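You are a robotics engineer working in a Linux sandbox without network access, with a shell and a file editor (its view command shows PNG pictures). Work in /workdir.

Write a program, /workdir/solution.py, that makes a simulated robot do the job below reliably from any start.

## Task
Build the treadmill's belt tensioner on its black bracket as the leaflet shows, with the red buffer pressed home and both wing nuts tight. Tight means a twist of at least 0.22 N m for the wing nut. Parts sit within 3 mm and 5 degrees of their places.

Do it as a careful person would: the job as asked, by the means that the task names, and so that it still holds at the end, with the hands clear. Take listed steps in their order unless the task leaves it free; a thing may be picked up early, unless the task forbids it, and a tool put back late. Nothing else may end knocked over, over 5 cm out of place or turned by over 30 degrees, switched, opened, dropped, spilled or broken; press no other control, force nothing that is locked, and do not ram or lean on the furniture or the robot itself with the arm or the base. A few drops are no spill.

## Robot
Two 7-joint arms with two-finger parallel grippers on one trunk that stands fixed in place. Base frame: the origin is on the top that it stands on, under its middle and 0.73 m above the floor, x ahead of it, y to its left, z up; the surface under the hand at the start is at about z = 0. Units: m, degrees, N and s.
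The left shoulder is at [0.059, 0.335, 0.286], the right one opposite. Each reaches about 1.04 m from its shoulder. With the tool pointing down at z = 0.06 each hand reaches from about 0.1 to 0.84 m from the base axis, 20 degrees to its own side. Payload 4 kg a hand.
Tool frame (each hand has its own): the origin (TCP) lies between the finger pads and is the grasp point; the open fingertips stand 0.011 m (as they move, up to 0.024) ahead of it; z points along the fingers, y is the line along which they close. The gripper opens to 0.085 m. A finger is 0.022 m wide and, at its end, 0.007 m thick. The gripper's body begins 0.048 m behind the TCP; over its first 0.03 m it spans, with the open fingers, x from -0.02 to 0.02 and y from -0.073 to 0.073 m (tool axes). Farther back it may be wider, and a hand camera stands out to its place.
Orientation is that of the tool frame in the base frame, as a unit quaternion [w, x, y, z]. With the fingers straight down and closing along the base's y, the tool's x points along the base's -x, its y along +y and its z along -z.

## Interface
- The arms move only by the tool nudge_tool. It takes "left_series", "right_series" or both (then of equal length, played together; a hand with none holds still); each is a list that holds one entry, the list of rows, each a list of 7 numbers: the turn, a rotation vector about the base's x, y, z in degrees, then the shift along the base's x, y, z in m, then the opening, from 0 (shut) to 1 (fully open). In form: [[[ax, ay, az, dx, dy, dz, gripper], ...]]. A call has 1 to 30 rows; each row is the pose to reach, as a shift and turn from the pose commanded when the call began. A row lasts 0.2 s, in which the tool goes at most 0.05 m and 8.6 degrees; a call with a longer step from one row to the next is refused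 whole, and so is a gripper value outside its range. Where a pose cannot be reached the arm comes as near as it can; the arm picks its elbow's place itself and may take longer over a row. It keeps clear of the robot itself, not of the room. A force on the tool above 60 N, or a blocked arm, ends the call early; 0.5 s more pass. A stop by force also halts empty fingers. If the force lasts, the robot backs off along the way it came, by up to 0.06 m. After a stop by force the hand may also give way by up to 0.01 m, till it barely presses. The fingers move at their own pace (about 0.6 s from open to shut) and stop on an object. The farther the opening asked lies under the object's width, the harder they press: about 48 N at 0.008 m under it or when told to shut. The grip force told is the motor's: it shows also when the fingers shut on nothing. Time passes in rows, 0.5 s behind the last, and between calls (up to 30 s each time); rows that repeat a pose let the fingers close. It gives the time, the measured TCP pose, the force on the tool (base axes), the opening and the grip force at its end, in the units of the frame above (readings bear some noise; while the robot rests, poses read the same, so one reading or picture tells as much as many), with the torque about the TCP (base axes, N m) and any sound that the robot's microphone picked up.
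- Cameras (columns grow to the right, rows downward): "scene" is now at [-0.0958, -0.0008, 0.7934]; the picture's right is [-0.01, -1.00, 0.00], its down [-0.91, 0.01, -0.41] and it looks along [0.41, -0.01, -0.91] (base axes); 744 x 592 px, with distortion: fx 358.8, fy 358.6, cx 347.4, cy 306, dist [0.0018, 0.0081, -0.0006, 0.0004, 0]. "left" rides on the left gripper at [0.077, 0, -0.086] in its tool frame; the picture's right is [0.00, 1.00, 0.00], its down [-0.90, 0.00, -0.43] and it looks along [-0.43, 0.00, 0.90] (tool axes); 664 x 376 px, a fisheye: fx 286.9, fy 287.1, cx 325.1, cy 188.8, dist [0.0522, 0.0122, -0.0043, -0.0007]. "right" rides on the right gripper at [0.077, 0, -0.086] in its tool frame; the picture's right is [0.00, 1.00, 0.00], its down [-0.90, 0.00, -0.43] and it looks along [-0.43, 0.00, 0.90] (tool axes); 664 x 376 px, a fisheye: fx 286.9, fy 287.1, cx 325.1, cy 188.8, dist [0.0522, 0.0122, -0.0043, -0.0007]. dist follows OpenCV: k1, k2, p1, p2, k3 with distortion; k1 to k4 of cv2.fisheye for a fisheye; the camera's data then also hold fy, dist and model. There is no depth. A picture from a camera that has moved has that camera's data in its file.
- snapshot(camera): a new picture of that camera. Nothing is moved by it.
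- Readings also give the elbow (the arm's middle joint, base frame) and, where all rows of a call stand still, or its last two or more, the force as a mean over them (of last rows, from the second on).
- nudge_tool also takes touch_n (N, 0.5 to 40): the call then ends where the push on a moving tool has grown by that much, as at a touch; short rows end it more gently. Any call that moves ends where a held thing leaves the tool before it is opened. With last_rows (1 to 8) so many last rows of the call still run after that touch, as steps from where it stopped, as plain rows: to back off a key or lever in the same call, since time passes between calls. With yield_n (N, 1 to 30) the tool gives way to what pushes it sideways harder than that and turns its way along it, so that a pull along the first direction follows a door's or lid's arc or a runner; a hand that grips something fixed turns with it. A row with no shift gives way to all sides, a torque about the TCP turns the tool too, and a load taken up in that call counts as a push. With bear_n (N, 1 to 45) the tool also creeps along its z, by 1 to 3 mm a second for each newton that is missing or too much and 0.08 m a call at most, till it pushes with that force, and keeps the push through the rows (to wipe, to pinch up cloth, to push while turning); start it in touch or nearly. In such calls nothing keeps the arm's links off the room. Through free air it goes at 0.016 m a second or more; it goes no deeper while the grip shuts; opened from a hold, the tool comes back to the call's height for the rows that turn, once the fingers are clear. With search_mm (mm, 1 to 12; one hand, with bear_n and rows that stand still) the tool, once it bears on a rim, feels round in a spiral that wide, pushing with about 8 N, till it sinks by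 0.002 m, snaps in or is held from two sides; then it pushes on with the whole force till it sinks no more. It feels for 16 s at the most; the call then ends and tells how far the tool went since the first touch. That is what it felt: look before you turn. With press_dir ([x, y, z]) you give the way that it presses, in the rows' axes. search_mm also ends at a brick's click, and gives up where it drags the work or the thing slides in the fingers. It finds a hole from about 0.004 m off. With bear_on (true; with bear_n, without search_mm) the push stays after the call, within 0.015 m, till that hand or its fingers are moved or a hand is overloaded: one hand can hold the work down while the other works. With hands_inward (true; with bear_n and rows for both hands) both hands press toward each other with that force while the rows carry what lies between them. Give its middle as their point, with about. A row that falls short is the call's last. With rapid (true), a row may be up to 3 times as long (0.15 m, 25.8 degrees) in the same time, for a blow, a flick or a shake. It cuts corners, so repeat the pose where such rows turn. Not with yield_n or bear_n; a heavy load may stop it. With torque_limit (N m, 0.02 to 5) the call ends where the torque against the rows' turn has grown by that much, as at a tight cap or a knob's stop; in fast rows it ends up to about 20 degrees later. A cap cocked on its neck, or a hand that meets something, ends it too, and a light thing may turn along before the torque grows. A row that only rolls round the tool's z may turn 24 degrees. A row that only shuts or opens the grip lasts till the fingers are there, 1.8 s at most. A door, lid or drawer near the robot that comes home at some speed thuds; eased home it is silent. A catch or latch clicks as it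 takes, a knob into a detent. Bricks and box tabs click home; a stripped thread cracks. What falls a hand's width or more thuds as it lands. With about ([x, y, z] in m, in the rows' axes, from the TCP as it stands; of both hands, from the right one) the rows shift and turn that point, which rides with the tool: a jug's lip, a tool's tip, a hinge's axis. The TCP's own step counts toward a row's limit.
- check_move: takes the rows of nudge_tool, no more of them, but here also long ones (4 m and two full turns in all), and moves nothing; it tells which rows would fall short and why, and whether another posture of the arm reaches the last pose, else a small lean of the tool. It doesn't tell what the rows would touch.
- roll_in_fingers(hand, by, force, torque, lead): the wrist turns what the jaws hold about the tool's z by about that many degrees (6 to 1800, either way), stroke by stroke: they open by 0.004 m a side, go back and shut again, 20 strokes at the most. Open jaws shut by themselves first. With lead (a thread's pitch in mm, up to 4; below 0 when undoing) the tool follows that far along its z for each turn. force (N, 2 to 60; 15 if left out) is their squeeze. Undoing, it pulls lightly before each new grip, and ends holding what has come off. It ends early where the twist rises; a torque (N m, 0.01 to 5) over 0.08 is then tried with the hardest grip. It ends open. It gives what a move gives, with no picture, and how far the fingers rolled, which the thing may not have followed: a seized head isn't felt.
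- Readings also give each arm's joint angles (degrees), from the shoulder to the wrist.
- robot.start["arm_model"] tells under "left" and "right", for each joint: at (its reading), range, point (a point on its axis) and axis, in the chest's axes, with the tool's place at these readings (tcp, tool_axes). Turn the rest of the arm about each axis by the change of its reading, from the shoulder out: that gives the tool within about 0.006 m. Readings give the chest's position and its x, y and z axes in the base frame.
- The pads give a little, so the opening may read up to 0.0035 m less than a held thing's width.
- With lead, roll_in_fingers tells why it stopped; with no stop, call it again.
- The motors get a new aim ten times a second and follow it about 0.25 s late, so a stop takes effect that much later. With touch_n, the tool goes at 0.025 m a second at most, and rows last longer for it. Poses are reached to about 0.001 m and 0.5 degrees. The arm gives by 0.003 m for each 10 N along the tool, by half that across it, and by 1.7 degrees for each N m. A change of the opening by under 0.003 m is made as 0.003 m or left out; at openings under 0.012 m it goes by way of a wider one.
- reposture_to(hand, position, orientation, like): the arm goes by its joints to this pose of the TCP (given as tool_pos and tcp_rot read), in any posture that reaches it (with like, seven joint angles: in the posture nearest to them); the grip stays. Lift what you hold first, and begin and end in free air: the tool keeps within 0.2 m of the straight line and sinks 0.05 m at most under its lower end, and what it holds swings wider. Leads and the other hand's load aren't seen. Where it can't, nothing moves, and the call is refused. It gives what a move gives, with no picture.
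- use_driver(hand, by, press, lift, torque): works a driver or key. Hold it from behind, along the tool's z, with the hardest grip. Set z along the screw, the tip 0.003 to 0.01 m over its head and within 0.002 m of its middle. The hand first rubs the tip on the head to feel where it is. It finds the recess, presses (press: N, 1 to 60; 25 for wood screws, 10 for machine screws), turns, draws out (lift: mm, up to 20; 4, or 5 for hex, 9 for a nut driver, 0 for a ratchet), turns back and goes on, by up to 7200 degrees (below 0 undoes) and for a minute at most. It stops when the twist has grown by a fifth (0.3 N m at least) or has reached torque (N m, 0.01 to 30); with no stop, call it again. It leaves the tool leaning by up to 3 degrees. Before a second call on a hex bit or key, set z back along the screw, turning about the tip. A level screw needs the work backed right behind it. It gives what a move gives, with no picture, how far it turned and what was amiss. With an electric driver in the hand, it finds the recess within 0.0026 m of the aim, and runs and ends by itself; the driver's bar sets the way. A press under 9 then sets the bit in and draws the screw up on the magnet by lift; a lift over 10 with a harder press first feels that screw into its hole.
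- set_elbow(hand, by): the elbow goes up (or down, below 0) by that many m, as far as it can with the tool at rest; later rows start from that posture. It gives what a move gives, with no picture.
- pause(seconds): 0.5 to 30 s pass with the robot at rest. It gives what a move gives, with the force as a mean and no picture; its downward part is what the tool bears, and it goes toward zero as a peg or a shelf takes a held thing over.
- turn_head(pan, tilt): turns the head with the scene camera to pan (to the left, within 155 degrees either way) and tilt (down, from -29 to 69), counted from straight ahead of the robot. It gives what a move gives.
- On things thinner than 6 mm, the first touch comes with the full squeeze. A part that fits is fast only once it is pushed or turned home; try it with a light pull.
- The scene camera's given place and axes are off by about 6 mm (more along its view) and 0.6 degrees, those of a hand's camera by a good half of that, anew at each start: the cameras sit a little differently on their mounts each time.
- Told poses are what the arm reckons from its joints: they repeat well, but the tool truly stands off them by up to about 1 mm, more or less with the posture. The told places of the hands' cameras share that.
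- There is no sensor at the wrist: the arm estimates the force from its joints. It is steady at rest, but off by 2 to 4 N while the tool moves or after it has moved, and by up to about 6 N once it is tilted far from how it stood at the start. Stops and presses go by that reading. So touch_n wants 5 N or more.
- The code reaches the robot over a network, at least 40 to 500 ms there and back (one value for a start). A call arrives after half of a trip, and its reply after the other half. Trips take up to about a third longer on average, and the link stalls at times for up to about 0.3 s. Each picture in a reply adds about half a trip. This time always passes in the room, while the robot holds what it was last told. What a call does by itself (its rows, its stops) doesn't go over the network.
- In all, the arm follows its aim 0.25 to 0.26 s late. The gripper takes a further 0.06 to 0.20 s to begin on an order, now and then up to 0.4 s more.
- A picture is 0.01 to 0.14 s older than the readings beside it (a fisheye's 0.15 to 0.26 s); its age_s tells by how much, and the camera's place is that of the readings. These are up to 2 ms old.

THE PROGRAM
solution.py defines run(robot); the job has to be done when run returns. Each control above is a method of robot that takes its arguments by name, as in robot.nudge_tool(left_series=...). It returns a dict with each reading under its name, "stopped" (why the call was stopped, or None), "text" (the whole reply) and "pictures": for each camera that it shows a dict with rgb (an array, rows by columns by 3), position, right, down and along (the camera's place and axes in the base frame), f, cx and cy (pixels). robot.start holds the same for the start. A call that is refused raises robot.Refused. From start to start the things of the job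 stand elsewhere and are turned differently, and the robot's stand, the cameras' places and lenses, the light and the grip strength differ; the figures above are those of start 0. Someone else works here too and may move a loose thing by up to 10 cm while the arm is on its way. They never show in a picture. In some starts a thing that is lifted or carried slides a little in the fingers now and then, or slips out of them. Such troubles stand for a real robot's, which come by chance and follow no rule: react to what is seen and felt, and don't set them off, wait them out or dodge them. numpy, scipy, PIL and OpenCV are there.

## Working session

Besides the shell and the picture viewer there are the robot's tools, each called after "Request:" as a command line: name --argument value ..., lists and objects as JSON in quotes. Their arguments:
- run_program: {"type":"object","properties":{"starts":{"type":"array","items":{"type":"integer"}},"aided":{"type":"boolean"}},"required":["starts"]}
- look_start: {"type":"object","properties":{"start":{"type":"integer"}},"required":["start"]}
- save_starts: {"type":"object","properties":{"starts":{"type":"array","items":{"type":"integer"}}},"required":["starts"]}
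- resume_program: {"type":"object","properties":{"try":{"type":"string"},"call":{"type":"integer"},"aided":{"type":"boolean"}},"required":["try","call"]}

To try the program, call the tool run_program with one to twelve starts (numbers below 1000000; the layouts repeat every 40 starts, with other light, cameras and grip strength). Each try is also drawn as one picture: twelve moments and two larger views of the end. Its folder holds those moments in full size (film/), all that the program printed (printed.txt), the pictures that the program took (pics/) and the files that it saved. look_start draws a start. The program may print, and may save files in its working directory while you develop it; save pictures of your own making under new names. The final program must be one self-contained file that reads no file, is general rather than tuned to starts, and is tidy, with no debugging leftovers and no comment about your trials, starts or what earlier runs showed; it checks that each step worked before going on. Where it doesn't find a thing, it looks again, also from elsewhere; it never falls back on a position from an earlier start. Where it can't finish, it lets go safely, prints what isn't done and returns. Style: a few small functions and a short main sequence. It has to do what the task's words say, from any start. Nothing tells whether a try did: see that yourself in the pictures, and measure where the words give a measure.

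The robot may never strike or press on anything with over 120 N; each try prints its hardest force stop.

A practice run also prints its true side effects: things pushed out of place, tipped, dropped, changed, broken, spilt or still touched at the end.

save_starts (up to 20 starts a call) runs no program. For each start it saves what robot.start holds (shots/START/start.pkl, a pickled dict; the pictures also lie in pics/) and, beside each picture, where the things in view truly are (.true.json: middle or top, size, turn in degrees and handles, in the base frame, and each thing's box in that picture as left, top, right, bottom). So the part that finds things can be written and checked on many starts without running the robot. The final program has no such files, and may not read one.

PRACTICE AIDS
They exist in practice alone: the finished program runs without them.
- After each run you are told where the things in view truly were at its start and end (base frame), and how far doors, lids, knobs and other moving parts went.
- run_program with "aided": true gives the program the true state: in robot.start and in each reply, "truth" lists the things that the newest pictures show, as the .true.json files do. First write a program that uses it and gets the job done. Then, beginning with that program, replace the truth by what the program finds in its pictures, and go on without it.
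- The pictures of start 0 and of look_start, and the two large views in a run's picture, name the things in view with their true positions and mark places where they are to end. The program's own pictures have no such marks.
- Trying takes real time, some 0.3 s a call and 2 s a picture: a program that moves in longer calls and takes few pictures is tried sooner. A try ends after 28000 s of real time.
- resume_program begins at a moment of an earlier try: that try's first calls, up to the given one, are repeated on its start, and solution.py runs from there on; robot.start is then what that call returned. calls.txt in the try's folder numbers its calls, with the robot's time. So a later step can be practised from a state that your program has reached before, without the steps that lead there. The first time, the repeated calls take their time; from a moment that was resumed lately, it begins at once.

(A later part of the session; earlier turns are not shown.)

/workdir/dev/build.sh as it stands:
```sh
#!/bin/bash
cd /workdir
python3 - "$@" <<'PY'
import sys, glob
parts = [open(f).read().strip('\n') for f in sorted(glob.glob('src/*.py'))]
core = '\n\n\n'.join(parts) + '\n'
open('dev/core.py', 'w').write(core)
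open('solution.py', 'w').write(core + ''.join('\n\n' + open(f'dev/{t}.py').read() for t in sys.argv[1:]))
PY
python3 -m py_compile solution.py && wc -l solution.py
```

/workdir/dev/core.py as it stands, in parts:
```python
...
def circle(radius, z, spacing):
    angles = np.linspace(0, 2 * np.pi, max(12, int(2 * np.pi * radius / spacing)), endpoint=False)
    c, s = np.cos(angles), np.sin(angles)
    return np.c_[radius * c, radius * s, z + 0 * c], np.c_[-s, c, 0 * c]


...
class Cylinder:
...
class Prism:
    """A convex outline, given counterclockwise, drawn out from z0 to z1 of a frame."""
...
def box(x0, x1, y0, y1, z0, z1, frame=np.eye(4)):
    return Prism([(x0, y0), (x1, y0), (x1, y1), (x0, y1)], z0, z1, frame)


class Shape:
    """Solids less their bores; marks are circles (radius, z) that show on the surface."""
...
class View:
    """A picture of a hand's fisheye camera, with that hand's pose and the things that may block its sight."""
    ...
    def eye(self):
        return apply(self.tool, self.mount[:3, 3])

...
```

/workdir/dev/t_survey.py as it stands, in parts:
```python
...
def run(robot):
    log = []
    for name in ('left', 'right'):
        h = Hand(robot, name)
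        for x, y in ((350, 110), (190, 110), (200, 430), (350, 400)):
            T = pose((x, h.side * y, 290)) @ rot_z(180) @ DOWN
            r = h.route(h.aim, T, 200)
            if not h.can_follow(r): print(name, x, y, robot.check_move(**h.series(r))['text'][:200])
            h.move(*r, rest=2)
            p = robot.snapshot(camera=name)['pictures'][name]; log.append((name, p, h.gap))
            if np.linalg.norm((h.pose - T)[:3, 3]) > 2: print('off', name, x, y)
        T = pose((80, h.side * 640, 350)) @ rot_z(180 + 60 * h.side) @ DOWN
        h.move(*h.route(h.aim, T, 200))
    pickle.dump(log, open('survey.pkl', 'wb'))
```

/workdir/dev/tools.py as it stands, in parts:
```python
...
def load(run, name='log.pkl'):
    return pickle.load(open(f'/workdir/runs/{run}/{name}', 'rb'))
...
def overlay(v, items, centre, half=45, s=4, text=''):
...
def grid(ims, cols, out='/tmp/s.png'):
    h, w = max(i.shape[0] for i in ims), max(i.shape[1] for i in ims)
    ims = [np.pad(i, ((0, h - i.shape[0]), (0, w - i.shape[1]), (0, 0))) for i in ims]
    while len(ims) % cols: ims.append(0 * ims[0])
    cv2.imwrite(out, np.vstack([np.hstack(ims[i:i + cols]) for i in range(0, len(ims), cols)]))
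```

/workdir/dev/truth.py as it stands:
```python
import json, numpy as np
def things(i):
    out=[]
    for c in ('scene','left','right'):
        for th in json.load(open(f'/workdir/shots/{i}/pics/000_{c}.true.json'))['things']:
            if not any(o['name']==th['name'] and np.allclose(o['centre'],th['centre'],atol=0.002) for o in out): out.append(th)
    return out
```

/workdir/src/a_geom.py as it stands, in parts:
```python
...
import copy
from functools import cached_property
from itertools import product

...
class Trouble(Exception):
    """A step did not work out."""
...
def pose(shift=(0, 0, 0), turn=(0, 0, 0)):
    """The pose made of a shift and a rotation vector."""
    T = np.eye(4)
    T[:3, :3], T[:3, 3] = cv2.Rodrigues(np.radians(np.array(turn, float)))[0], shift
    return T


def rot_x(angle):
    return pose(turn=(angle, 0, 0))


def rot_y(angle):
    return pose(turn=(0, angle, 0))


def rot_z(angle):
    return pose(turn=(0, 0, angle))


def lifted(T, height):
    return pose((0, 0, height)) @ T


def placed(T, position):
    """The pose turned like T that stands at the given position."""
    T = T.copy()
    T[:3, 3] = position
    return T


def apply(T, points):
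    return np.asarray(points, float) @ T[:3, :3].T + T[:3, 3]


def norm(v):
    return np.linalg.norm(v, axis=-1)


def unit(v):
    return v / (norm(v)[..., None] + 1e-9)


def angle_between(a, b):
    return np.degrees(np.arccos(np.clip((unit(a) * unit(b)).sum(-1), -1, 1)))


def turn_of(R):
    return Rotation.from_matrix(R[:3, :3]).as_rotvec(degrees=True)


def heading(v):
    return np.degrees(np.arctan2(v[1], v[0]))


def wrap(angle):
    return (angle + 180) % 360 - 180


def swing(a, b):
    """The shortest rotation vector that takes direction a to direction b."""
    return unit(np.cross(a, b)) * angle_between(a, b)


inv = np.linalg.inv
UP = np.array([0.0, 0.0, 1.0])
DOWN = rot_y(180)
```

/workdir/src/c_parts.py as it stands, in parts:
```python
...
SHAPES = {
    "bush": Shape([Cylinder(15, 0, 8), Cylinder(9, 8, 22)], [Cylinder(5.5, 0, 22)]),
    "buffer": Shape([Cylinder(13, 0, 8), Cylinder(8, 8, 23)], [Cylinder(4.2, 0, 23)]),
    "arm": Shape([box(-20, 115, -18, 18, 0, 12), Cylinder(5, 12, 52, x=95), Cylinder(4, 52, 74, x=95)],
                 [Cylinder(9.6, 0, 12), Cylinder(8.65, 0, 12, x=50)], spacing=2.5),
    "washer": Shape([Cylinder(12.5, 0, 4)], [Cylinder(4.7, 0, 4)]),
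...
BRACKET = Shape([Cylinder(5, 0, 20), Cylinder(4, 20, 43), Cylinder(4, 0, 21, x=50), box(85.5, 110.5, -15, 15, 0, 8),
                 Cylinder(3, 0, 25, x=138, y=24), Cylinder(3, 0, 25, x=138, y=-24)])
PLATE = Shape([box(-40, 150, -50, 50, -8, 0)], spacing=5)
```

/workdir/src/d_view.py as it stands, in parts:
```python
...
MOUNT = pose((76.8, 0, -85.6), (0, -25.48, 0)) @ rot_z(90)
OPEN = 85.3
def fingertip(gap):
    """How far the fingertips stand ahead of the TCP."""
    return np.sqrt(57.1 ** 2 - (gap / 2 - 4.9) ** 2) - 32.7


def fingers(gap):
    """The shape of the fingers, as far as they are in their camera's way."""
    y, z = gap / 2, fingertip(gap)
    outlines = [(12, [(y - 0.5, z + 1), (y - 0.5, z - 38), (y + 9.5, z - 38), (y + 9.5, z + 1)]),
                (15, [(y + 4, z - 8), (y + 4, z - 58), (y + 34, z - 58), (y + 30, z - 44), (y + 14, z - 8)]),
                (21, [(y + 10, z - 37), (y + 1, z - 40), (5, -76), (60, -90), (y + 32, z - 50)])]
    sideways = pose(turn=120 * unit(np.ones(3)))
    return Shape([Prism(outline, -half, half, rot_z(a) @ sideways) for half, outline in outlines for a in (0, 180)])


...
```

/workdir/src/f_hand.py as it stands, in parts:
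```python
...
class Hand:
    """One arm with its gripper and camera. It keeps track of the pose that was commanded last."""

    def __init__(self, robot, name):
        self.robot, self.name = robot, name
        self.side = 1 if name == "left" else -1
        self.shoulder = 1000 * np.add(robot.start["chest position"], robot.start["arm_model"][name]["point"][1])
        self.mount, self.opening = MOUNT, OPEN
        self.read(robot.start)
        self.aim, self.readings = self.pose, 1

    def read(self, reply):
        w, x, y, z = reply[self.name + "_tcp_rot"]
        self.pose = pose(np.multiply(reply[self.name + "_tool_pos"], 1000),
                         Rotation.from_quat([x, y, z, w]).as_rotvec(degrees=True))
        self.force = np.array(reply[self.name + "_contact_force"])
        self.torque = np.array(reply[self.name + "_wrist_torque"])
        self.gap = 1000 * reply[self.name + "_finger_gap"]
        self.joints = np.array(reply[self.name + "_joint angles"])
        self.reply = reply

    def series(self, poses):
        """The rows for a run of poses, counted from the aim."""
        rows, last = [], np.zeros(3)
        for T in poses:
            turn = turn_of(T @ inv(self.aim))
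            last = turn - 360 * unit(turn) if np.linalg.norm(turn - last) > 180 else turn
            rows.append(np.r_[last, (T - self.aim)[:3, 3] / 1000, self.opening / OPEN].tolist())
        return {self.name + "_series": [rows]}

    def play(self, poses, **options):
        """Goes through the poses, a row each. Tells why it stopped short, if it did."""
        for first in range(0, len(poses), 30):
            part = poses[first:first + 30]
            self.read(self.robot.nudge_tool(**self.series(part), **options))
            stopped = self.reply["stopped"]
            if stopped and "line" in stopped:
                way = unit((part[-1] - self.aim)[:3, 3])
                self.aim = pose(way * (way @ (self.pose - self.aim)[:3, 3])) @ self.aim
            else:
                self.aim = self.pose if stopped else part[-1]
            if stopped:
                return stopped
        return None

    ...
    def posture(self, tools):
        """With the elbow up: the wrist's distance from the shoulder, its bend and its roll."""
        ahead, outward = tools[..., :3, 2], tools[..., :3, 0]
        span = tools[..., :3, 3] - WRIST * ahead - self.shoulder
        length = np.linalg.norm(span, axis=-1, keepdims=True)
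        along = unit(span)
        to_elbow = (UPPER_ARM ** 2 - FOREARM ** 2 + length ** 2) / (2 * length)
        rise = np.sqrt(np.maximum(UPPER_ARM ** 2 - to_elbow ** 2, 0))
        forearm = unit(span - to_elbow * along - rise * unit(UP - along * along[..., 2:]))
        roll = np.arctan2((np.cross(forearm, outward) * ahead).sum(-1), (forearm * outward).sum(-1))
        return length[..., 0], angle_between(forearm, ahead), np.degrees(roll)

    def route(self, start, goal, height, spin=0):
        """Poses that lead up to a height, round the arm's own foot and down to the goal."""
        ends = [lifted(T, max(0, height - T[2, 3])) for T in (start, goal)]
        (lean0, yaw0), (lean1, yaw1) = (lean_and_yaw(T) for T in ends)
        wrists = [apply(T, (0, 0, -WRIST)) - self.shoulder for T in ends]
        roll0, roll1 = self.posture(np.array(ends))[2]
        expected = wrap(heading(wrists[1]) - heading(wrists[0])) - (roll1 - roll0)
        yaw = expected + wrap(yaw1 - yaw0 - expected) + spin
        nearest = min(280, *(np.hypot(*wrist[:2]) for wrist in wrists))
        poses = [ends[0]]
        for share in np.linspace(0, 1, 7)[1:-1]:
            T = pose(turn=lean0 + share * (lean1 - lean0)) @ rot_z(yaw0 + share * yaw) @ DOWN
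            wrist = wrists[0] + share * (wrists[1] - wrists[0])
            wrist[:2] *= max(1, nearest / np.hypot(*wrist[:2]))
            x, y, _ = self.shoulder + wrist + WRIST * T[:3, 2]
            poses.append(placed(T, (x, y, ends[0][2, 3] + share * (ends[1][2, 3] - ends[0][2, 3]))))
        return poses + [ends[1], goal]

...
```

```bash
cd /workdir; cat dev/t_p.py; cat shots/0/pics/000_scene.true.json | head -c 5000; echo; cat runs/007_start23/printed.txt; cat runs/007_start23/calls.txt | head -30
```

```text
def run(robot):
    L = Hand(robot, 'left'); L.opening = 0
    A = L.aim
    L.move(lifted(A, -1.5)); say('push', L)
    for k in range(16):
        A = L.aim
        if k < 9:
            L.play([A @ pose((0, 0, 0.625 * (i + 1) / 8), (0, 0, 22.5 * (i + 1))) for i in range(8)]); say(f'stroke {k}', L)
        else:
            for i in range(12):
                L.play([A @ pose((0, 0, 0.625 * (i + 1) / 12), (0, 0, 15 * (i + 1)))] * 2); say(f'stroke {k} {i}', L)
                if abs(L.torque[2]) > 1.6: break
            if i < 11 or abs(L.torque[2]) > 0.6: break
        L.move(L.aim, opening=48, rest=2); A = L.aim
        L.play([A @ rot_z(-22.5 * (i + 1)) for i in range(8)])
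        if k % 4 == 0: snap(L, 'back')
        L.move(L.aim, opening=0, rest=2); say('regrip', L)
    snap(L, 'end'); leave(L, 48)
{"time_s": 0.0, "things": [{"name": "pivot bush", "centre": [0.118, -0.052, 0.011], "size": [0.03, 0.03, 0.022], "yaw": 95.0, "tilt": 0, "foot_top_z": [0.0, 0.022], "box": [363, 357, 377, 371]}, {"name": "swing arm", "centre": [0.28, 0.28, 0.049], "size": [0.135, 0.036, 0.074], "yaw": 178.0, "tilt": 16, "foot_top_z": [0.009, 0.09], "box": [217, 273, 241, 326]}, {"name": "thick washer", "centre": [0.38, 0.2, 0.019], "size": [0.025, 0.025, 0.004], "yaw": -90.0, "tilt": 0, "foot_top_z": [0.017, 0.021], "box": [263, 260, 273, 269]}, {"name": "axle spacer", "centre": [0.126, 0.046, 0.006], "size": [0.018, 0.018, 0.012], "yaw": -29.0, "tilt": 0, "foot_top_z": [0.0, 0.012], "box": [324, 357, 331, 366]}, {"name": "ball bearing", "centre": [0.22, -0.17, 0.022], "size": [0.03, 0.03, 0.009], "yaw": -90.0, "tilt": 0, "foot_top_z": [0.017, 0.026], "box": [412, 314, 425, 326]}, {"name": "idler pulley", "centre": [0.3, -0.12, 0.023], "size": [0.055, 0.055, 0.028], "yaw": -90.0, "tilt": 0, "foot_top_z": [0.009, 0.037], "box": [384, 277, 407, 303]}, {"name": "ball bearing", "centre": [0.385, -0.17, 0.022], "size": [0.03, 0.03, 0.009], "yaw": -90.0, "tilt": 0, "foot_top_z": [0.017, 0.026], "box": [406, 255, 418, 266]}, {"name": "thick washer", "centre": [0.38, -0.095, 0.019], "size": [0.025, 0.025, 0.004], "yaw": -90.0, "tilt": 0, "foot_top_z": [0.017, 0.021], "box": [379, 259, 388, 267]}, {"name": "belt guide", "centre": [0.341, -0.321, 0.031], "size": [0.018, 0.072, 0.062], "yaw": 66.0, "tilt": 0, "foot_top_z": [0.0, 0.062], "box": [465, 254, 487, 291]}, {"name": "stop buffer", "centre": [0.096, 0.175, 0.012], "size": [0.026, 0.026, 0.023], "yaw": 145.0, "tilt":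 0, "foot_top_z": [0.0, 0.023], "box": [265, 368, 277, 381]}, {"name": "wing nut", "centre": [0.458, 0.134, 0.017], "size": [0.04, 0.016, 0.02], "yaw": -39.0, "tilt": 90, "foot_top_z": [0.009, 0.025], "box": [291, 234, 303, 245]}, {"name": "wing nut", "centre": [0.447, -0.165, 0.017], "size": [0.04, 0.016, 0.02], "yaw": 4.0, "tilt": 90, "foot_top_z": [0.009, 0.025], "box": [404, 234, 413, 248]}, {"name": "tensioner leaflet", "centre": [0.6, 0.25, 0.133], "size": [0.42, 0.193, 0.265], "yaw": -90.0, "tilt": 0, "foot_top_z": [0.0, 0.265], "box": [140, 101, 332, 229]}, {"name": "peg tin", "centre": [0.61, -0.16, 0.02], "size": [0.096, 0.096, 0.04], "yaw": -90.0, "tilt": 0, "foot_top_z": [0.0, 0.04], "box": [385, 174, 420, 211]}, {"name": "peg", "centre": [0.59, -0.25, 0.008], "size": [0.072, 0.01, 0.016], "yaw": -6.0, "tilt": 0, "foot_top_z": [0.0, 0.016], "box": [431, 189, 436, 211]}, {"name": "tensioner parts board", "centre": [0.335, 0.05, 0.011], "size": [0.64, 0.31, 0.021], "yaw": -90.0, "tilt": 0, "foot_top_z": [0.0, 0.021], "box": [190, 229, 461, 341]}]}
off left 350 110
off left 190 110
1 0.2 s check_move
2 6.5 s nudge_tool
3 6.7 s snapshot
4 7.1 s check_move
5 9.8 s nudge_tool
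6 10.0 s snapshot
7 10.4 s check_move
8 14.3 s nudge_tool
9 14.5 s snapshot
10 14.9 s check_move
11 17.6 s nudge_tool
12 17.9 s snapshot
13 21.5 s nudge_tool
14 21.7 s check_move
15 28.0 s nudge_tool
16 28.3 s snapshot
17 28.6 s check_move
18 31.3 s nudge_tool
19 31.6 s snapshot
20 31.9 s check_move
21 35.8 s nudge_tool
22 36.1 s snapshot
23 36.4 s check_move
24 39.1 s nudge_tool
25 39.4 s snapshot
26 43.0 s nudge_tool
```

View /workdir/start0/pics/000_scene.png

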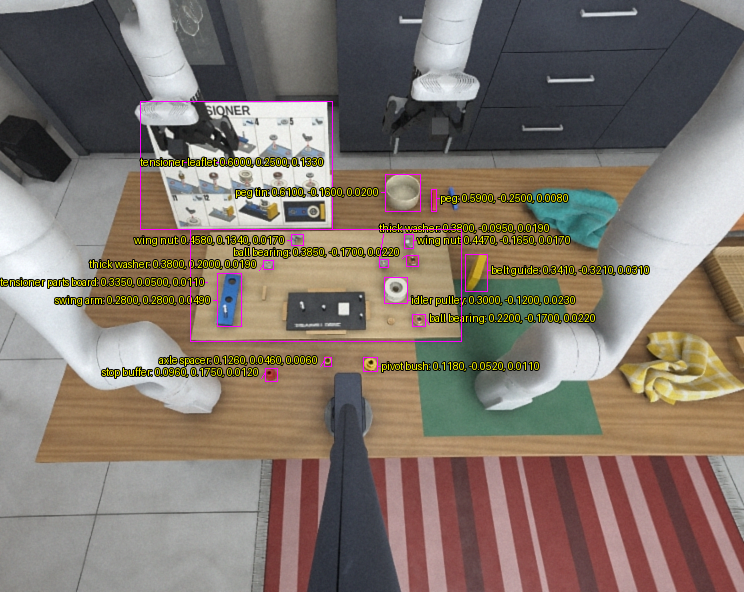

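```bash
cd /workdir; cat > /tmp/l.py <<'E'
from truth import things
import numpy as np
ab={'pivot bush':'bush','stop buffer':'buf','swing arm':'arm','axle spacer':'sp','idler pulley':'pul','belt guide':'gui','wing nut':'nut'}
for i in range(40):
    th=things(i)
    b=[t for t in th if 'board' in t['name']]
    s=f"{i:2d} B{np.round(np.array(b[0]['centre'][:2])*1000).astype(int).tolist() if b else '?'}"
    for n,a in ab.items():
        for t in th:
            if t['name']==n:
                c=np.round(np.array(t['centre'])*1000).astype(int)
                s+=f" {a}{c[0]},{c[1]}"+(f"/{t['tilt']}" if t['tilt'] and a!='nut' else '')+(f"@{t['yaw']:.0f}" if a in('arm','gui') else '')
    print(s.replace(', ',','))
E
dev/py /tmp/l.py
```

```text
 0 B[335,50] bush118,-52 buf96,175 arm280,280/16@178 sp126,46 pul300,-120 gui341,-321@66 nut458,134 nut447,-165
 1 B[335,-50] bush155,209 buf200,149 arm268,157/4@103 sp170,-88 pul87,-192 gui262,-342@110 nut358,65 nut350,-138
 2 B[335,50] bush122,10 buf171,284/37 arm302,349@-144 sp243,-110 pul99,-138 gui133,-242/90@35 nut370,95 nut419,-23
 3 B[335,-100] bush151,88 buf167,-219 arm259,184/8@165 sp145,-155 pul110,-50 gui228,-418@48 nut362,-2 nut379,-407
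 4 B[335,-150] bush261,25 buf122,-142 arm250,181/15@14 sp183,-303 pul300,-320 gui253,-445@-72 nut402,-47 nut480,-193
 5 B? bush151,224 buf78,76 arm248,106@77 sp288,-256 pul106,-77 gui182,-381@-128 nut433,-3 nut457,-312
 6 B? bush103,-6 buf52,127 arm159,178@63 sp88,-90 pul250,-147 gui265,-272@61 nut314,228 nut429,-241
 7 B? bush245,133 buf181,182 arm238,249@16 sp134,-89 pul311,-232 gui216,-405/99@-81 nut449,42 nut391,-69
 8 B? bush259,-182 buf129,-121 arm137,198/5@160 sp137,10 pul292,-244 gui223,-347@28 nut411,11 nut352,-139
 9 B[285,-100] bush101,87 buf64,-125 arm195,135/15@-115 sp208,-219 pul250,-270 gui263,-380@-25 nut359,137 nut342,-389
10 B[285,0] bush108,58 buf135,252 arm226,220/4@-54 sp118,-20 pul249,-187 gui23,-202@-168 nut352,93 nut343,-95
11 B[335,50] bush165,171/19 buf151,279 arm300,262@-90 sp154,106 pul152,-52/10 gui317,-186@6 nut351,269 nut338,-8
12 B? bush116,-110 buf214,235 arm272,141/5@107 sp185,78 pul44,-111 gui299,-348@126 nut422,-5 nut481,-248
13 B[335,0] bush152,288 buf222,274 arm300,212@-90 sp128,18 pul95,-109 gui187,-286@-30 nut436,100 nut390,-314
14 B[335,-100] bush178,223/33 buf155,63 arm310,155@-170 sp163,-17/90 pul292,-300 gui208,-451/90@-121 nut325,-76 nut447,-316
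15 B? bush114,2 buf210,149 arm300,162@-90 sp201,-183 pul306,-188 gui250,-327@-52 nut470,41 nut364,-72
16 B[335,-50] bush106,109 buf191,250 arm295,133/5@-98 sp126,11 pul100,-168 gui216,-394@-112 nut401,-52 nut481,-95
17 B[335,50] bush151,249 buf268,256 arm259,385/21@-176 sp132,-21 pul150,-109 gui65,-159@22 nut334,289 nut481,-19
18 B? bush300,182 buf128,85 arm243,320@29 sp259,-94 pul120,5 gui155,-214@-2 nut368,293 nut430,-117
19 B[335,50] bush189,210 buf279,222 arm193,352@175 sp163,-77 pul281,-135 gui37,-158@63 nut398,87 nut445,-17
20 B[285,-50] bush143,83 buf8,149 arm268,188/25@-166 sp131,-177 pul51,-122 gui189,-362@-72 nut430,-39 nut373,-63
21 B[335,50] bush239,180 buf163,251 arm300,262@-90 sp152,108 pul264,-106 gui224,-312@79 nut453,199 nut457,-81
22 B? bush299,93 buf202,184 arm145,146@-91 sp142,-215 pul156,-271/11 gui210,-387@66 nut457,-8 nut483,-208
23 B[335,250] bush235,490 buf291,466 arm125,474/4@26 sp170,266/32 pul100,197 gui103,35@9 nut344,473 nut459,207
24 B[285,50] bush38,144 buf186,363 arm258,344/7@79 sp113,-67 pul239,-113 gui160,-260@-29 nut408,125 nut406,23
25 B[335,-100] bush227,197 buf125,-119 arm176,99@-36 sp239,-233 pul81,-230 gui279,-372@-5 nut440,30 nut407,-394
26 B? bush184,125 buf126,227 arm292,235@-170 sp147,-127 pul303,-248 gui290,-361@11 nut353,13 nut487,-127
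27 B[335,-50] bush156,50 buf182,164 arm282,281/7@-125 sp185,-175 pul119,-28 gui221,-342@154 nut339,10 nut423,-99
28 B[335,-50] bush207,262 buf280,88 arm297,193/6@-90 sp124,-34 pul101,-131 gui132,-238/90@135 nut476,86 nut438,-100
29 B[335,-50] bush151,270 buf229,280/32 arm136,61/15@-73 sp267,115 pul156,-184/11 gui310,-358@95 nut371,-40 nut446,-93
30 B[285,-50] bush123,202/38 buf223,186 arm179,96/5@168 sp110,-145 pul250,-220 gui293,-329@102 nut362,148 nut291,-119
31 B[285,-100] bush183,33 buf104,-11 arm157,126@-146 sp79,-174 pul264,-256 gui169,-401@64 nut416,-42 nut306,-386
32 B[335,50] bush35,246 buf151,33 arm258,279/16@89 sp169,-63 pul284,-100 gui315,-267@-150 nut315,241 nut474,-13
33 B[335,50] bush26,224 buf131,202 arm220,344@77 sp137,-30 pul141,83 gui232,-229@73 nut439,257 nut482,-26
34 B? bush97,21 buf261,37 arm170,159/7@166 sp170,-114/34 pul108,-185 gui294,-363@-109 nut442,17 nut384,-156
35 B[335,50] bush194,222 buf158,147 arm300,357@176 sp220,-105 pul119,-61 gui336,-187@-169 nut462,65 nut353,-264
36 B[285,50] bush81,120 buf161,313 arm247,285/6@-77 sp116,-12 pul250,-120 gui101,-209@-20 nut417,123 nut434,-125
37 B[335,-150] bush172,120/33 buf235,24 arm127,21@57 sp163,-143/90 pul66,-163 gui288,-375@77 nut466,-66 nut469,-384
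38 B[335,0] bush224,251 buf162,119 arm300,212@-90 sp169,30 pul153,-194/10 gui313,-283@37 nut395,60 nut413,-303
39 B[335,-150] bush50,72 buf167,-14 arm210,185/7@-91 sp161,-204 pul300,-320 gui97,-456@151 nut350,-123 nut446,-283
```

```bash
cd /workdir; cat > /tmp/l.py <<'E'
from tools import *
ims=[]
for r in ('007_start39','007_start23'):
    L=load(r,'survey.pkl')
    for k in (1,5): ims.append(L[k][1]['rgb'][:,:,::-1])
grid(ims,2)
from truth import things
for i in range(0,40,3):
    th=things(i); b=[t for t in th if 'board' in t['name']]; l=[t for t in th if 'leaflet' in t['name']]
    if b and l: print(i,np.subtract(l[0]['centre'],b[0]['centre']), l[0]['yaw'])
import pickle
for i in range(12):
    s=pickle.load(open(f'/workdir/shots/{i}/start.pkl','rb')); print(i, s['head pan, tilt'], s['left_tool_pos'], s['right_tool_pos'], s['left_joint angles'], s['chest position'])
E
dev/py /tmp/l.py
```

```text
0 [0.26 0.2  0.12] -90.0
3 [0.26 0.2  0.12] -90.0
9 [0.27 0.2  0.12] -90.0
21 [0.26 0.2  0.12] -90.0
24 [0.27 0.21 0.12] -90.0
27 [0.27 0.2  0.12] -90.0
30 [0.27 0.2  0.12] -90.0
33 [0.27 0.18 0.12] -90.0
36 [0.27 0.2  0.12] -90.0
39 [0.26 0.2  0.12] -90.0
0 [-0.7, 65.7] [0.4667, 0.2785, 0.2748] [0.4385, -0.1385, 0.3323] [-12.2, 17.8, -25.8, 93.3, 8.1, 70.8, 164.8] [-0.0, -0.0001, 0.2856]Traceback (most recent call last):
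  File "/tmp/l.py", line 13, in <module>
    s=pickle.load(open(f'/workdir/shots/{i}/start.pkl','rb')); print(i, s['head pan, tilt'], s['left_tool_pos'], s['right_tool_pos'], s['left_joint angles'], s['chest position'])
                                                                        ~^^^^^^^^^^^^^^^^^^
KeyError: 'head pan, tilt'
```

View /tmp/s.png

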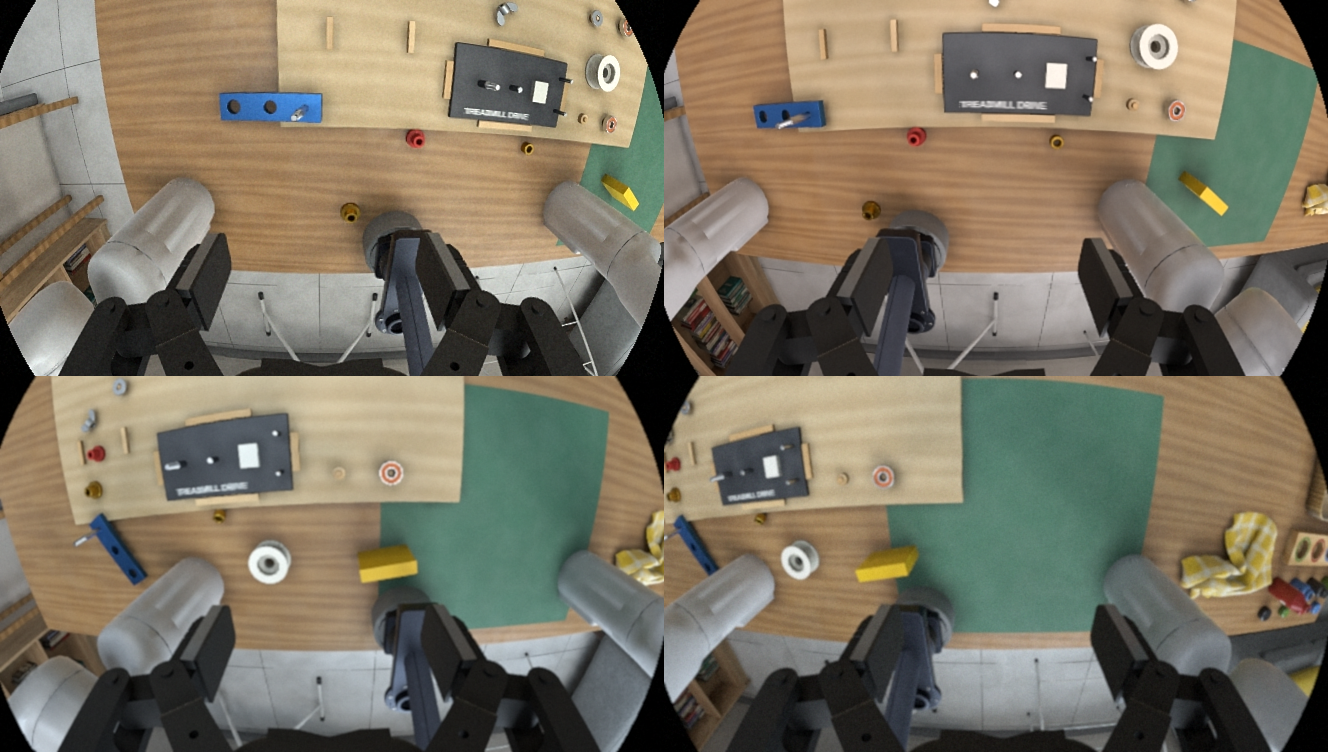

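```bash
cd /workdir; cat > /tmp/l.py <<'E'
from tools import *
import pickle
print([i for i in range(40) if 'head pan, tilt' in pickle.load(open(f'/workdir/shots/{i}/start.pkl','rb'))])
for i in (0,1,5,23,39):
    s=pickle.load(open(f'/workdir/shots/{i}/start.pkl','rb')); print(i,[k for k in s if 'left' not in k and 'right' not in k], s['pictures']['scene']['position'])
ims=[]
M=Shape([Cylinder(50,0,60), box(-100,50,-35,35,60,110)],spacing=3)
for r in ('007_start39','007_start23','007_start14'):
    L=load(r,'survey.pkl')
    for k in (1,2,6,4):
        v=View(L[k][1],L[k][2]); v.blockers=[]
        ims.append(overlay(v,[(M,np.eye(4))],(0,0,80),half=80,s=2))
grid(ims,4)
E
dev/py /tmp/l.py
```

```text
[0, 3, 4, 8, 11, 13, 14, 15, 18, 20, 21, 22, 24, 25, 27, 29, 30, 34, 36, 37, 39]
0 ['stopped', 'text', 'clock', 'chest position', 'chest axes', 'head pan, tilt', 'pictures', 'arm_model'] [-0.1  -0.    0.79]
1 ['stopped', 'text', 'clock', 'chest position', 'chest axes', 'pictures', 'arm_model'] [-0.75 -0.96  0.89]
5 ['stopped', 'text', 'clock', 'chest position', 'chest axes', 'pictures', 'arm_model'] [-0.2  -1.18  0.79]
23 ['stopped', 'text', 'clock', 'chest position', 'chest axes', 'pictures', 'arm_model'] [-0.31 -0.7   0.82]
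39 ['stopped', 'text', 'clock', 'chest position', 'chest axes', 'head pan, tilt', 'pictures', 'arm_model'] [-0.1  -0.01  0.79]
```

View /tmp/s.png

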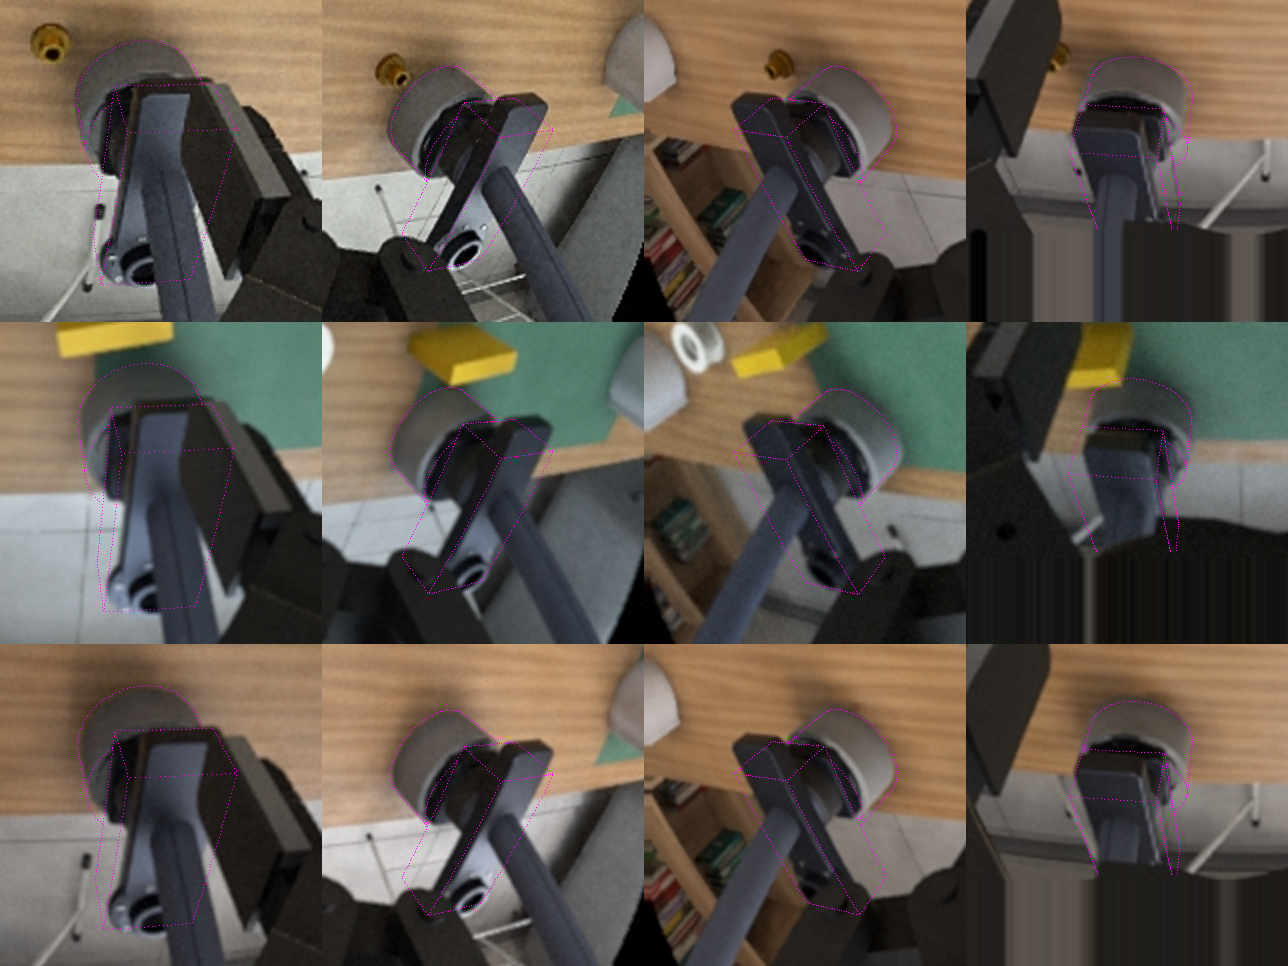

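```bash
cd /workdir
git init -q . 2>/dev/null; printf 'runs\nshots\npics\nstart0\n__pycache__\n' > .gitignore; git add -A >/dev/null 2>&1; git commit -qm "building blocks" 2>&1 | tail -1
rm -f src/f_hand.py
cat > src/f_room.py <<'E'
# -------------------------------------------------------------------------------------------- free space

WALL = Shape([Prism([(247, -17), (450, -17), (450, 255), (345, 255)], -700, 800, SIDEWAYS)])
TRUNK = Shape([Cylinder(52, 0, 62), box(-120, 65, -30, 30, 0, 122), Cylinder(24, 0, 900),
               Cylinder(55, 0, 340, 59, 335), Cylinder(55, 0, 340, 59, -335)])


def plate_points(outline, levels, spacing):
    """Points over a plate of each finger, from its outline (y, z) and some levels of x."""
    rim = np.vstack([np.linspace(a, b, 2 + int(norm(np.subtract(b, a)) / spacing)) for a, b in pairwise(outline)])
    return np.array([(x, side * y, z) for x in levels for side in (-1, 1) for y, z in np.unique(rim, axis=0)])


@cache
def hull(gap):
    """Points over the fingers, and over the rest of the hand with its wrist and camera, in the tool frame."""
    y, z = gap / 2, fingertip(gap)
    pads = plate_points([(y, z - 37), (y, z), (y + 8, z), (y + 8, z - 20)], np.linspace(-11, 11, 5), 5)
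    knuckles = plate_points([(y + 14, z - 20), (y + 14, z - 32), (y + 26, z - 43), (y + 26, z - 55)], (-9, 0, 9), 6)
    links = plate_points([(0, -50), (13, -50), (y + 7, z - 39), (y + 26, z - 50), (68, -80)], (-19, 0, 19), 12)
    camera = list(product((58, 80, 102), np.linspace(-50, 50, 7), (-80, -120)))
    rings = [circle(38 if depth < 130 else 47, -depth, 15)[0] for depth in range(65, 360, 20)]
    return np.vstack([pads, knuckles]), np.vstack([links, camera, *rings])


class Relief:
    """How high things stand at each place of the table, on a grid of 1 mm."""

    corner, size = np.array([-300, -950]), (1200, 1900)

    def __init__(self, things, ground=None):
        self.heights = ground.heights.copy() if ground else np.zeros(self.size, np.float32)
        self.widened = {}
        for shape, T in things:
            for solid in shape.solids:
                cells = self.cells(apply(T, solid.corners))
                area = tuple(slice(axis.min(), axis.max() + 1) for axis in cells)
                feet = np.moveaxis(np.mgrid[area], 0, -1).reshape(-1, 2) + self.corner
                begin, end = solid.span(apply(inv(T), np.c_[feet, 0 * feet[:, 0]]), T[2:3, :3])
                tops = np.where(end > begin, end, 0).reshape(self.heights[area].shape)
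                self.heights[area] = np.maximum(self.heights[area], tops)

    def cells(self, points):
        return tuple((points[..., k] - self.corner[k] + 0.5).astype(int).clip(0, self.size[k] - 1) for k in (0, 1))

    def room(self, poses, points, margin):
        """For each pose, how far its points stay above everything that stands within a margin around them."""
        if margin not in self.widened:
            disc = cv2.getStructuringElement(cv2.MORPH_ELLIPSE, (2 * margin + 1,) * 2)
            self.widened[margin] = cv2.dilate(self.heights, disc)
        points = apply(np.asarray(poses), points)
        return (points[..., 2] - self.widened[margin][self.cells(points)]).min(-1)

    def crowding(self, tools, gap):
        """For each pose of a hand, a cost for being close to things; infinite where it would touch them."""
        near, far = hull(round(gap))
        costs = np.where(self.room(tools, near, 2) > 0, 0, np.inf)
        free = np.isfinite(costs)
        tools = tools[free]
        costs[free] = (np.where(self.room(tools, far, 7) > 3, 0, np.inf) + 6 * (self.room(tools, far, 14) < 12)
                       + 6 * (self.room(tools, near, 4) < 0) + 2 * (self.room(tools, near, 7) < 0))
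        return costs

    def is_well_clear(self, tools, points):
        """Whether the points of a hand keep a good distance, also from things that may have been moved."""
        return (self.room(tools, points, 14) > 15) & (apply(np.asarray(tools), points)[..., 2].min(-1) > 95)
E
cat > src/g_hand.py <<'E'
# ------------------------------------------------------------------------------------------------ hands

UPPER_ARM, FOREARM, WRIST = 421.0, 314.0, 309.5


def between(a, b, share):
    return placed(pose(turn=share * turn_of(b @ inv(a))) @ a, a[:3, 3] + share * (b[:3, 3] - a[:3, 3]))


def in_rows(goals, step=48):
    """Poses that lead straight from goal to goal, by at most a step in each row."""
    poses = []
    for a, b in pairwise(goals):
        count = 1 + int(max(norm((b - a)[:3, 3]) / step, norm(turn_of(b @ inv(a))) / 8.4))
        poses += [between(a, b, (k + 1) / count) for k in range(count)]
    return poses


def lean_and_yaw(tool):
    lean = swing(-UP, tool[:3, 2])
    return lean, heading(-(pose(turn=-lean) @ tool)[:2, 0])


def upright_tool(x, y, z, yaw=180):
    return pose((x, y, z)) @ rot_z(yaw) @ DOWN


class Hand:
    """One arm with its gripper and camera. It keeps track of the pose that was commanded last."""

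    def __init__(self, robot, name):
        self.robot, self.name = robot, name
        self.side = 1 if name == "left" else -1
        self.shoulder = 1000 * np.add(robot.start["chest position"], robot.start["arm_model"][name]["point"][1])
        self.home, self.rest = upright_tool(340, 200 * self.side, 260), upright_tool(200, 640 * self.side, 330)
        self.mount, self.opening, self.load = MOUNT, OPEN, np.zeros((0, 3))
        self.read(robot.start)
        self.aim = self.pose

    def read(self, reply):
        self.pose = pose(np.multiply(reply[self.name + "_tool_pos"], 1000),
                         Rotation.from_quat(np.roll(reply[self.name + "_tcp_rot"], -1)).as_rotvec(degrees=True))
        self.force = np.array(reply[self.name + "_contact_force"])
        self.torque = np.array(reply[self.name + "_wrist_torque"])
        self.gap = 1000 * reply[self.name + "_finger_gap"]
        return reply["stopped"]

    def series(self, poses):
        """The rows for a run of poses, counted from the aim."""
        rows, last = [], np.zeros(3)
        for T in poses:
            turn = turn_of(T @ inv(self.aim))
            last = turn - 360 * unit(turn) if norm(turn - last) > 180 else turn
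            rows.append(np.r_[last, (T - self.aim)[:3, 3] / 1000, self.opening / OPEN].tolist())
        return {self.name + "_series": [rows]}

    def play(self, poses, **options):
        """Goes through the poses, a row each. Tells why it stopped short, if it did."""
        for first in range(0, len(poses), 30):
            rows = poses[first:first + 30]
            stopped = self.read(self.robot.nudge_tool(**self.series(rows), **options))
            if stopped and "line" in stopped:
                way = unit((rows[-1] - self.aim)[:3, 3])
                self.aim = pose(way * (way @ (self.pose - self.aim)[:3, 3])) @ self.aim
            else:
                self.aim = self.pose if stopped else rows[-1]
            if stopped:
                return stopped
        return None

    def move(self, *goals, step=48, rest=0, opening=None, **options):
        self.opening = self.opening if opening is None else min(opening, OPEN)
        poses = in_rows([self.aim, *goals], step) or [self.aim]
        return self.play(poses + poses[-1:] * rest, **options)

    def look(self):
        return View(self.robot.snapshot(camera=self.name)["pictures"][self.name], self.gap, self.mount)

    def straighten(self):
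        """Goes home in the usual posture: elbow up, and the wrist in the middle of its range."""
        self.move(lifted(self.aim, max(0, 300 - self.aim[2, 3])))
        self.read(self.robot.reposture_to(
            hand=self.name, position=(self.home[:3, 3] / 1000).tolist(),
            orientation=np.roll(Rotation.from_matrix(self.home[:3, :3]).as_quat(), 1).tolist(),
            like=[-heading(self.home[:3, 3] - self.shoulder), 10, 0, 110, 0, 60, 0]))
        self.aim = self.home

    def posture(self, tools):
        """With the elbow up: the wrist's distance from the shoulder, its bend and its roll."""
        ahead, outward = tools[..., :3, 2], tools[..., :3, 0]
        span = tools[..., :3, 3] - WRIST * ahead - self.shoulder
        length, along = norm(span)[..., None], unit(span)
        to_elbow = (UPPER_ARM ** 2 - FOREARM ** 2 + length ** 2) / (2 * length)
        rise = np.sqrt(np.maximum(UPPER_ARM ** 2 - to_elbow ** 2, 0))
        forearm = unit(span - to_elbow * along - rise * unit(UP - along * along[..., 2:]))
        back = unit(np.cross(forearm, np.cross(UP, along)))
        back = back - (dot(back, ahead) / (1.001 + dot(forearm, ahead)))[..., None] * (forearm + ahead)
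        roll = np.arctan2(dot(np.cross(back, outward), ahead), dot(back, outward))
        return length[..., 0], angle_between(forearm, ahead), np.degrees(roll)

    def strain(self, tools):
        """For each pose, a cost for being awkward to reach; infinite where it is out of reach."""
        length, bend, roll = self.posture(tools)
        cost = (roll / 55) ** 2 + np.maximum(abs(length - 470) - 160, 0) / 8 + np.maximum(bend - 90, 0) / 3
        return np.where((length > 256) & (length < 712) & (bend < 110) & (abs(roll) < 140), cost, np.inf)

    def points(self):
        return np.vstack([*hull(round(self.gap)), *hull(round(max(self.gap, self.opening))), self.load])

    def arc(self, start, goal, height):
        """Poses that lead up to a height, round the arm's own foot and down to the goal."""
        ends = [lifted(T, max(0, height - apply(T, self.points())[:, 2].min())) for T in (start, goal)]
        (lean0, yaw0), (lean1, yaw1) = (lean_and_yaw(T) for T in ends)
        wrists = [apply(T, (0, 0, -WRIST)) - self.shoulder for T in ends]
        roll0, roll1 = self.posture(np.array(ends))[2]
        expected = wrap(heading(wrists[1]) - heading(wrists[0])) - (roll1 - roll0)
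        yaw = expected + wrap(yaw1 - yaw0 - expected)
        nearest = min(290, *(norm(wrist[:2]) for wrist in wrists))
        poses = [ends[0]]
        for share in np.linspace(0, 1, 2 + int(max(norm(wrists[1] - wrists[0]) / 140, abs(yaw) / 50)))[1:-1]:
            T = pose(turn=lean0 + share * (lean1 - lean0)) @ rot_z(yaw0 + share * yaw) @ DOWN
            wrist = wrists[0] + share * (wrists[1] - wrists[0])
            wrist[:2] *= max(1, nearest / norm(wrist[:2]))
            x, y, _ = self.shoulder + wrist + WRIST * T[:3, 2]
            poses.append(placed(T, (x, y, ends[0][2, 3] + share * (ends[1][2, 3] - ends[0][2, 3]))))
        return poses + [ends[1], goal]

    def routes(self, start, goal, relief):
        """Yields ways to the goal that pass well above everything: straight ones first, then by way of home."""
        for stops, height in product(([], [self.home]), (105, 135, 190, 280)):
            poses = [T for a, b in pairwise([start, *stops, goal]) for T in self.arc(a, b, height)]
            if relief.is_well_clear(in_rows(poses[:-1]), self.points()).all():
                yield poses

    def can_follow(self, poses):
        try:
            return "short" not in self.robot.check_move(**self.series(poses))["text"]
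        except self.robot.Refused:
            return False

    def travel(self, goal, relief, then=()):
        """Goes to the goal, if it can get there and on through the poses that follow."""
        for poses in islice(self.routes(self.aim, goal, relief), 5):
            if self.can_follow([*poses, *then]):
                if self.move(*poses, rest=2):
                    raise Trouble(f"the {self.name} hand was stopped on its way")
                return True
        return False
E
python3 - <<'E'
import re
p='/workdir/src/a_geom.py'; s=open(p).read()
s=s.replace("from functools import cached_property\nfrom itertools import product","from functools import cache, cached_property\nfrom itertools import islice, pairwise, product")
s=s.replace('''def apply(T, points):
    return np.asarray(points, float) @ T[:3, :3].T + T[:3, 3]
''','''def apply(T, points):
    """The points as seen from outside a pose, or from outside each of a stack of poses."""
    return np.asarray(points, float) @ np.swapaxes(T[..., :3, :3], -1, -2) + (T[..., None, :3, 3] if T.ndim > 2 else T[:3, 3])


def dot(a, b):
    return (a * b).sum(-1)
''')
s=s.replace("np.clip((unit(a) * unit(b)).sum(-1), -1, 1)","np.clip(dot(unit(a), unit(b)), -1, 1)")
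s=s.replace("DOWN = rot_y(180)\n","DOWN = rot_y(180)\nSIDEWAYS = pose(turn=120 * unit(np.ones(3)))\n")
open(p,'w').write(s)
p='/workdir/src/d_view.py'; s=open(p).read()
s=s.replace("    sideways = pose(turn=120 * unit(np.ones(3)))\n","").replace("rot_z(a) @ sideways","rot_z(a) @ SIDEWAYS")
open(p,'w').write(s)
p='/workdir/src/c_parts.py'; s=open(p).read()
s+='''BOARD = Shape([box(-265, 375, -70, 240, -17, -8), *(box(x - 4, x + 4, 30, 70, -8, 0) for x in (-100, -200)),
               *(box(7.5, 102.5, y - 5, y + 5, -8, -2) for y in (-56, 56)),
               *(box(x - 5, x + 5, -25, 25, -8, -2) for x in (-46, 156)),
               *(Cylinder(radius, z0, z1, x, y) for x, y in ((-95, 130), (200, 130), (275, 135), (275, -30), (210, -30))
                 for radius, z0, z1 in ((8, -8, 0), (3.5, 0, 4)))], spacing=5)
'''
open(p,'w').write(s)
E
cat > dev/t_log.py <<'E'
import pickle, time, os
np.set_printoptions(suppress=True, precision=2, linewidth=170)
class Logged:
    """Development only: records every call and reply."""
    def __init__(self, robot):
        self.robot, self.start, self.Refused = robot, robot.start, robot.Refused
        self.file = open('calls.pkl', 'wb'); self.truth = {}; self.n = 0; self.clock = 0
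        self.note('start', {}, dict(robot.start))
    def note(self, name, args, reply):
        pickle.dump((name, args, reply), self.file); self.file.flush()
        if isinstance(reply, dict):
            self.clock = reply.get('clock', self.clock)
            for t in reply.get('truth') or []:
                self.truth[(t['name'], round(t['centre'][0], 2), round(t['centre'][1], 2))] = t
    def __getattr__(self, name):
        def call(**args):
            self.n += 1
            try: reply = getattr(self.robot, name)(**args)
            except self.Refused as e:
                print('REFUSED', name, e); self.note(name, args, str(e)); raise
            self.note(name, args, dict(reply))
            if name == 'check_move' and 'short' in reply['text']: print('   check:', reply['text'][:260].replace('\n', ' '))
            if reply.get('stopped') and 'touch' not in reply['stopped'][:40]: print('   STOP', self.n, name, reply['stopped'][:300])
            return reply
        return call
E
cat > dev/t_collect.py <<'E'
NAMES = {'pivot bush': 'bush', 'stop buffer': 'buffer', 'swing arm': 'arm', 'axle spacer': 'spacer', 'idler pulley': 'pulley', 'belt guide': 'guide', 'wing nut': 'nut', 'thick washer': 'washer', 'ball bearing': 'bearing'}
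def sights(hand, point, half, relief):
    leans = [np.eye(4)] + [rot_z(a) @ rot_x(lean) @ rot_z(-a) for lean in (18, 36) for a in range(0, 360, 45)]
    tools = np.array([pose(point) @ lean @ rot_z(yaw) @ DOWN @ pose((-55, 0, -d)) for lean in leans for yaw in range(0, 360, 30) for d in (100, 130, 170)])
    pairs = tools[:, None] @ [pose((0, side * half, 0)) for side in (-1, 1)]
    costs = hand.strain(pairs).mean(1) + angle_between(tools[:, :3, 2], -UP) / 4 + norm(tools[:, :3, 3] - point) / 8
    costs[~relief.is_well_clear(pairs, hand.points()).all(1)] = np.inf
    return [(costs[k], pairs[k]) for k in np.argsort(costs)[:6] if np.isfinite(costs[k])]
def run(robot):
    t0 = time.time(); print(os.cpu_count(), os.uname().nodename, os.getcwd())
    robot = Logged(robot); hands = [Hand(robot, n) for n in ('left', 'right')]
    log = []
    def snap(h, tag):
        r = robot.snapshot(camera=h.name); log.append((tag, h.name, r['pictures'][h.name], h.gap, r.get('truth')))
        if norm((h.pose - h.aim)[:3, 3]) > 1.5: print('OFF', tag, h.name, (h.pose - h.aim)[:3, 3])
    relief = Relief([(TRUNK, np.eye(4))])
    for h in hands: h.move(lifted(h.aim, 400 - h.aim[2, 3]))
    for h in hands[::-1]:
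        h.straighten(); print(h.name, 'home', robot.clock, (h.pose - h.home)[:3, 3]); 
        if not h.travel(h.rest, relief): print('no rest')
    for h in hands:
        for x, y in ((350, 400), (350, 110), (190, 110), (220, 430)):
            if not h.travel(upright_tool(x, h.side * y, 290), relief): print('no survey', h.name, x, y)
            snap(h, 'survey')
        if h.side > 0: h.travel(h.rest, relief)
    truth = list(robot.truth.values())
    b = [t for t in truth if 'board' in t['name']][0]['centre']
    board = pose((1000 * b[0] - 85, 1000 * b[1] + 55, 17)) @ rot_z(-90)
    parts = [(NAMES[t['name']], 1000 * np.array(t['centre']), t) for t in truth if t['name'] in NAMES]
    print(len(parts), 'parts', robot.clock, time.time() - t0, time.process_time())
    relief = Relief([(BOARD, board), (WALL, board), (PLATE, board), (BRACKET, board)], relief)
    parts.append(('bracket', apply(board, (55, 0, 10)), None))
    jobs = []
    for kind, c, t in parts:
        half = 45 + (SHAPES[kind].radius * 0.4 if t else 20)
        options = [(sights(h, c, half, relief), h) for h in hands]
        options = [(o[0][0] + h.side * -c[1] / 100, h.side, o) for o, h in options if o]
        if not options: print('no sight', kind, c); continue
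        _, side, o = min(options, key=lambda e: e[0]); jobs.append((side, side * c[1], kind, c, o))
    active = hands[1]
    for side, _, kind, c, o in sorted(jobs, key=lambda j: j[:2]):
        h = hands[side < 0]
        if h is not active: active.travel(active.rest, relief); active = h
        for cost, pair in o:
            if h.travel(pair[0], relief, [pair[1]]):
                snap(h, (kind, c)); h.move(pair[1], rest=2); snap(h, (kind, c)); break
        else: print('unreached', kind, c)
    pickle.dump(dict(log=log, truth=truth, board=board), open('data.pkl', 'wb'))
    print('done', robot.clock, time.time() - t0, time.process_time())
E
dev/build.sh t_log t_collect
cat > /tmp/l.py <<'E'
from tools import *
import pickle
class R: start=pickle.load(open('/workdir/shots/0/start.pkl','rb'))
h=Hand(R,'left'); board=pose((250,105,17))@rot_z(-90)
t=time.time(); r=Relief([(TRUNK,np.eye(4)),(BOARD,board),(WALL,board),(PLATE,board),(BRACKET,board)]); print(time.time()-t)
for m in (2,4,7,14):
    t=time.time(); r.room(h.home[None],h.points(),m); print(m,time.time()-t)
print([len(p) for p in hull(40)], h.posture(np.array([h.home,h.rest,upright_tool(250,150,30),upright_tool(250,150,30,90)])))
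cv2.imwrite('/tmp/s.png',(np.sqrt(r.heights[::-2,::-2])*20).clip(0,255).astype(np.uint8))
t=time.time(); print(len(next(h.routes(h.rest,upright_tool(250,-100,30),r))),time.time()-t)
E
dev/py /tmp/l.py
```

```text
bash: line 82: git: command not found
711 solution.py
0.1429755687713623
2 0.006036996841430664
4 0.0066623687744140625
7 0.018378257751464844
14 0.06670999526977539
[220, 395] (array([421.78, 487.91, 271.52, 271.52]), array([64.31, 77.85,  9.8 ,  9.8 ]), array([-25.69,  65.16, -44.1 ,  45.9 ]))
8 0.0035772323608398438
```

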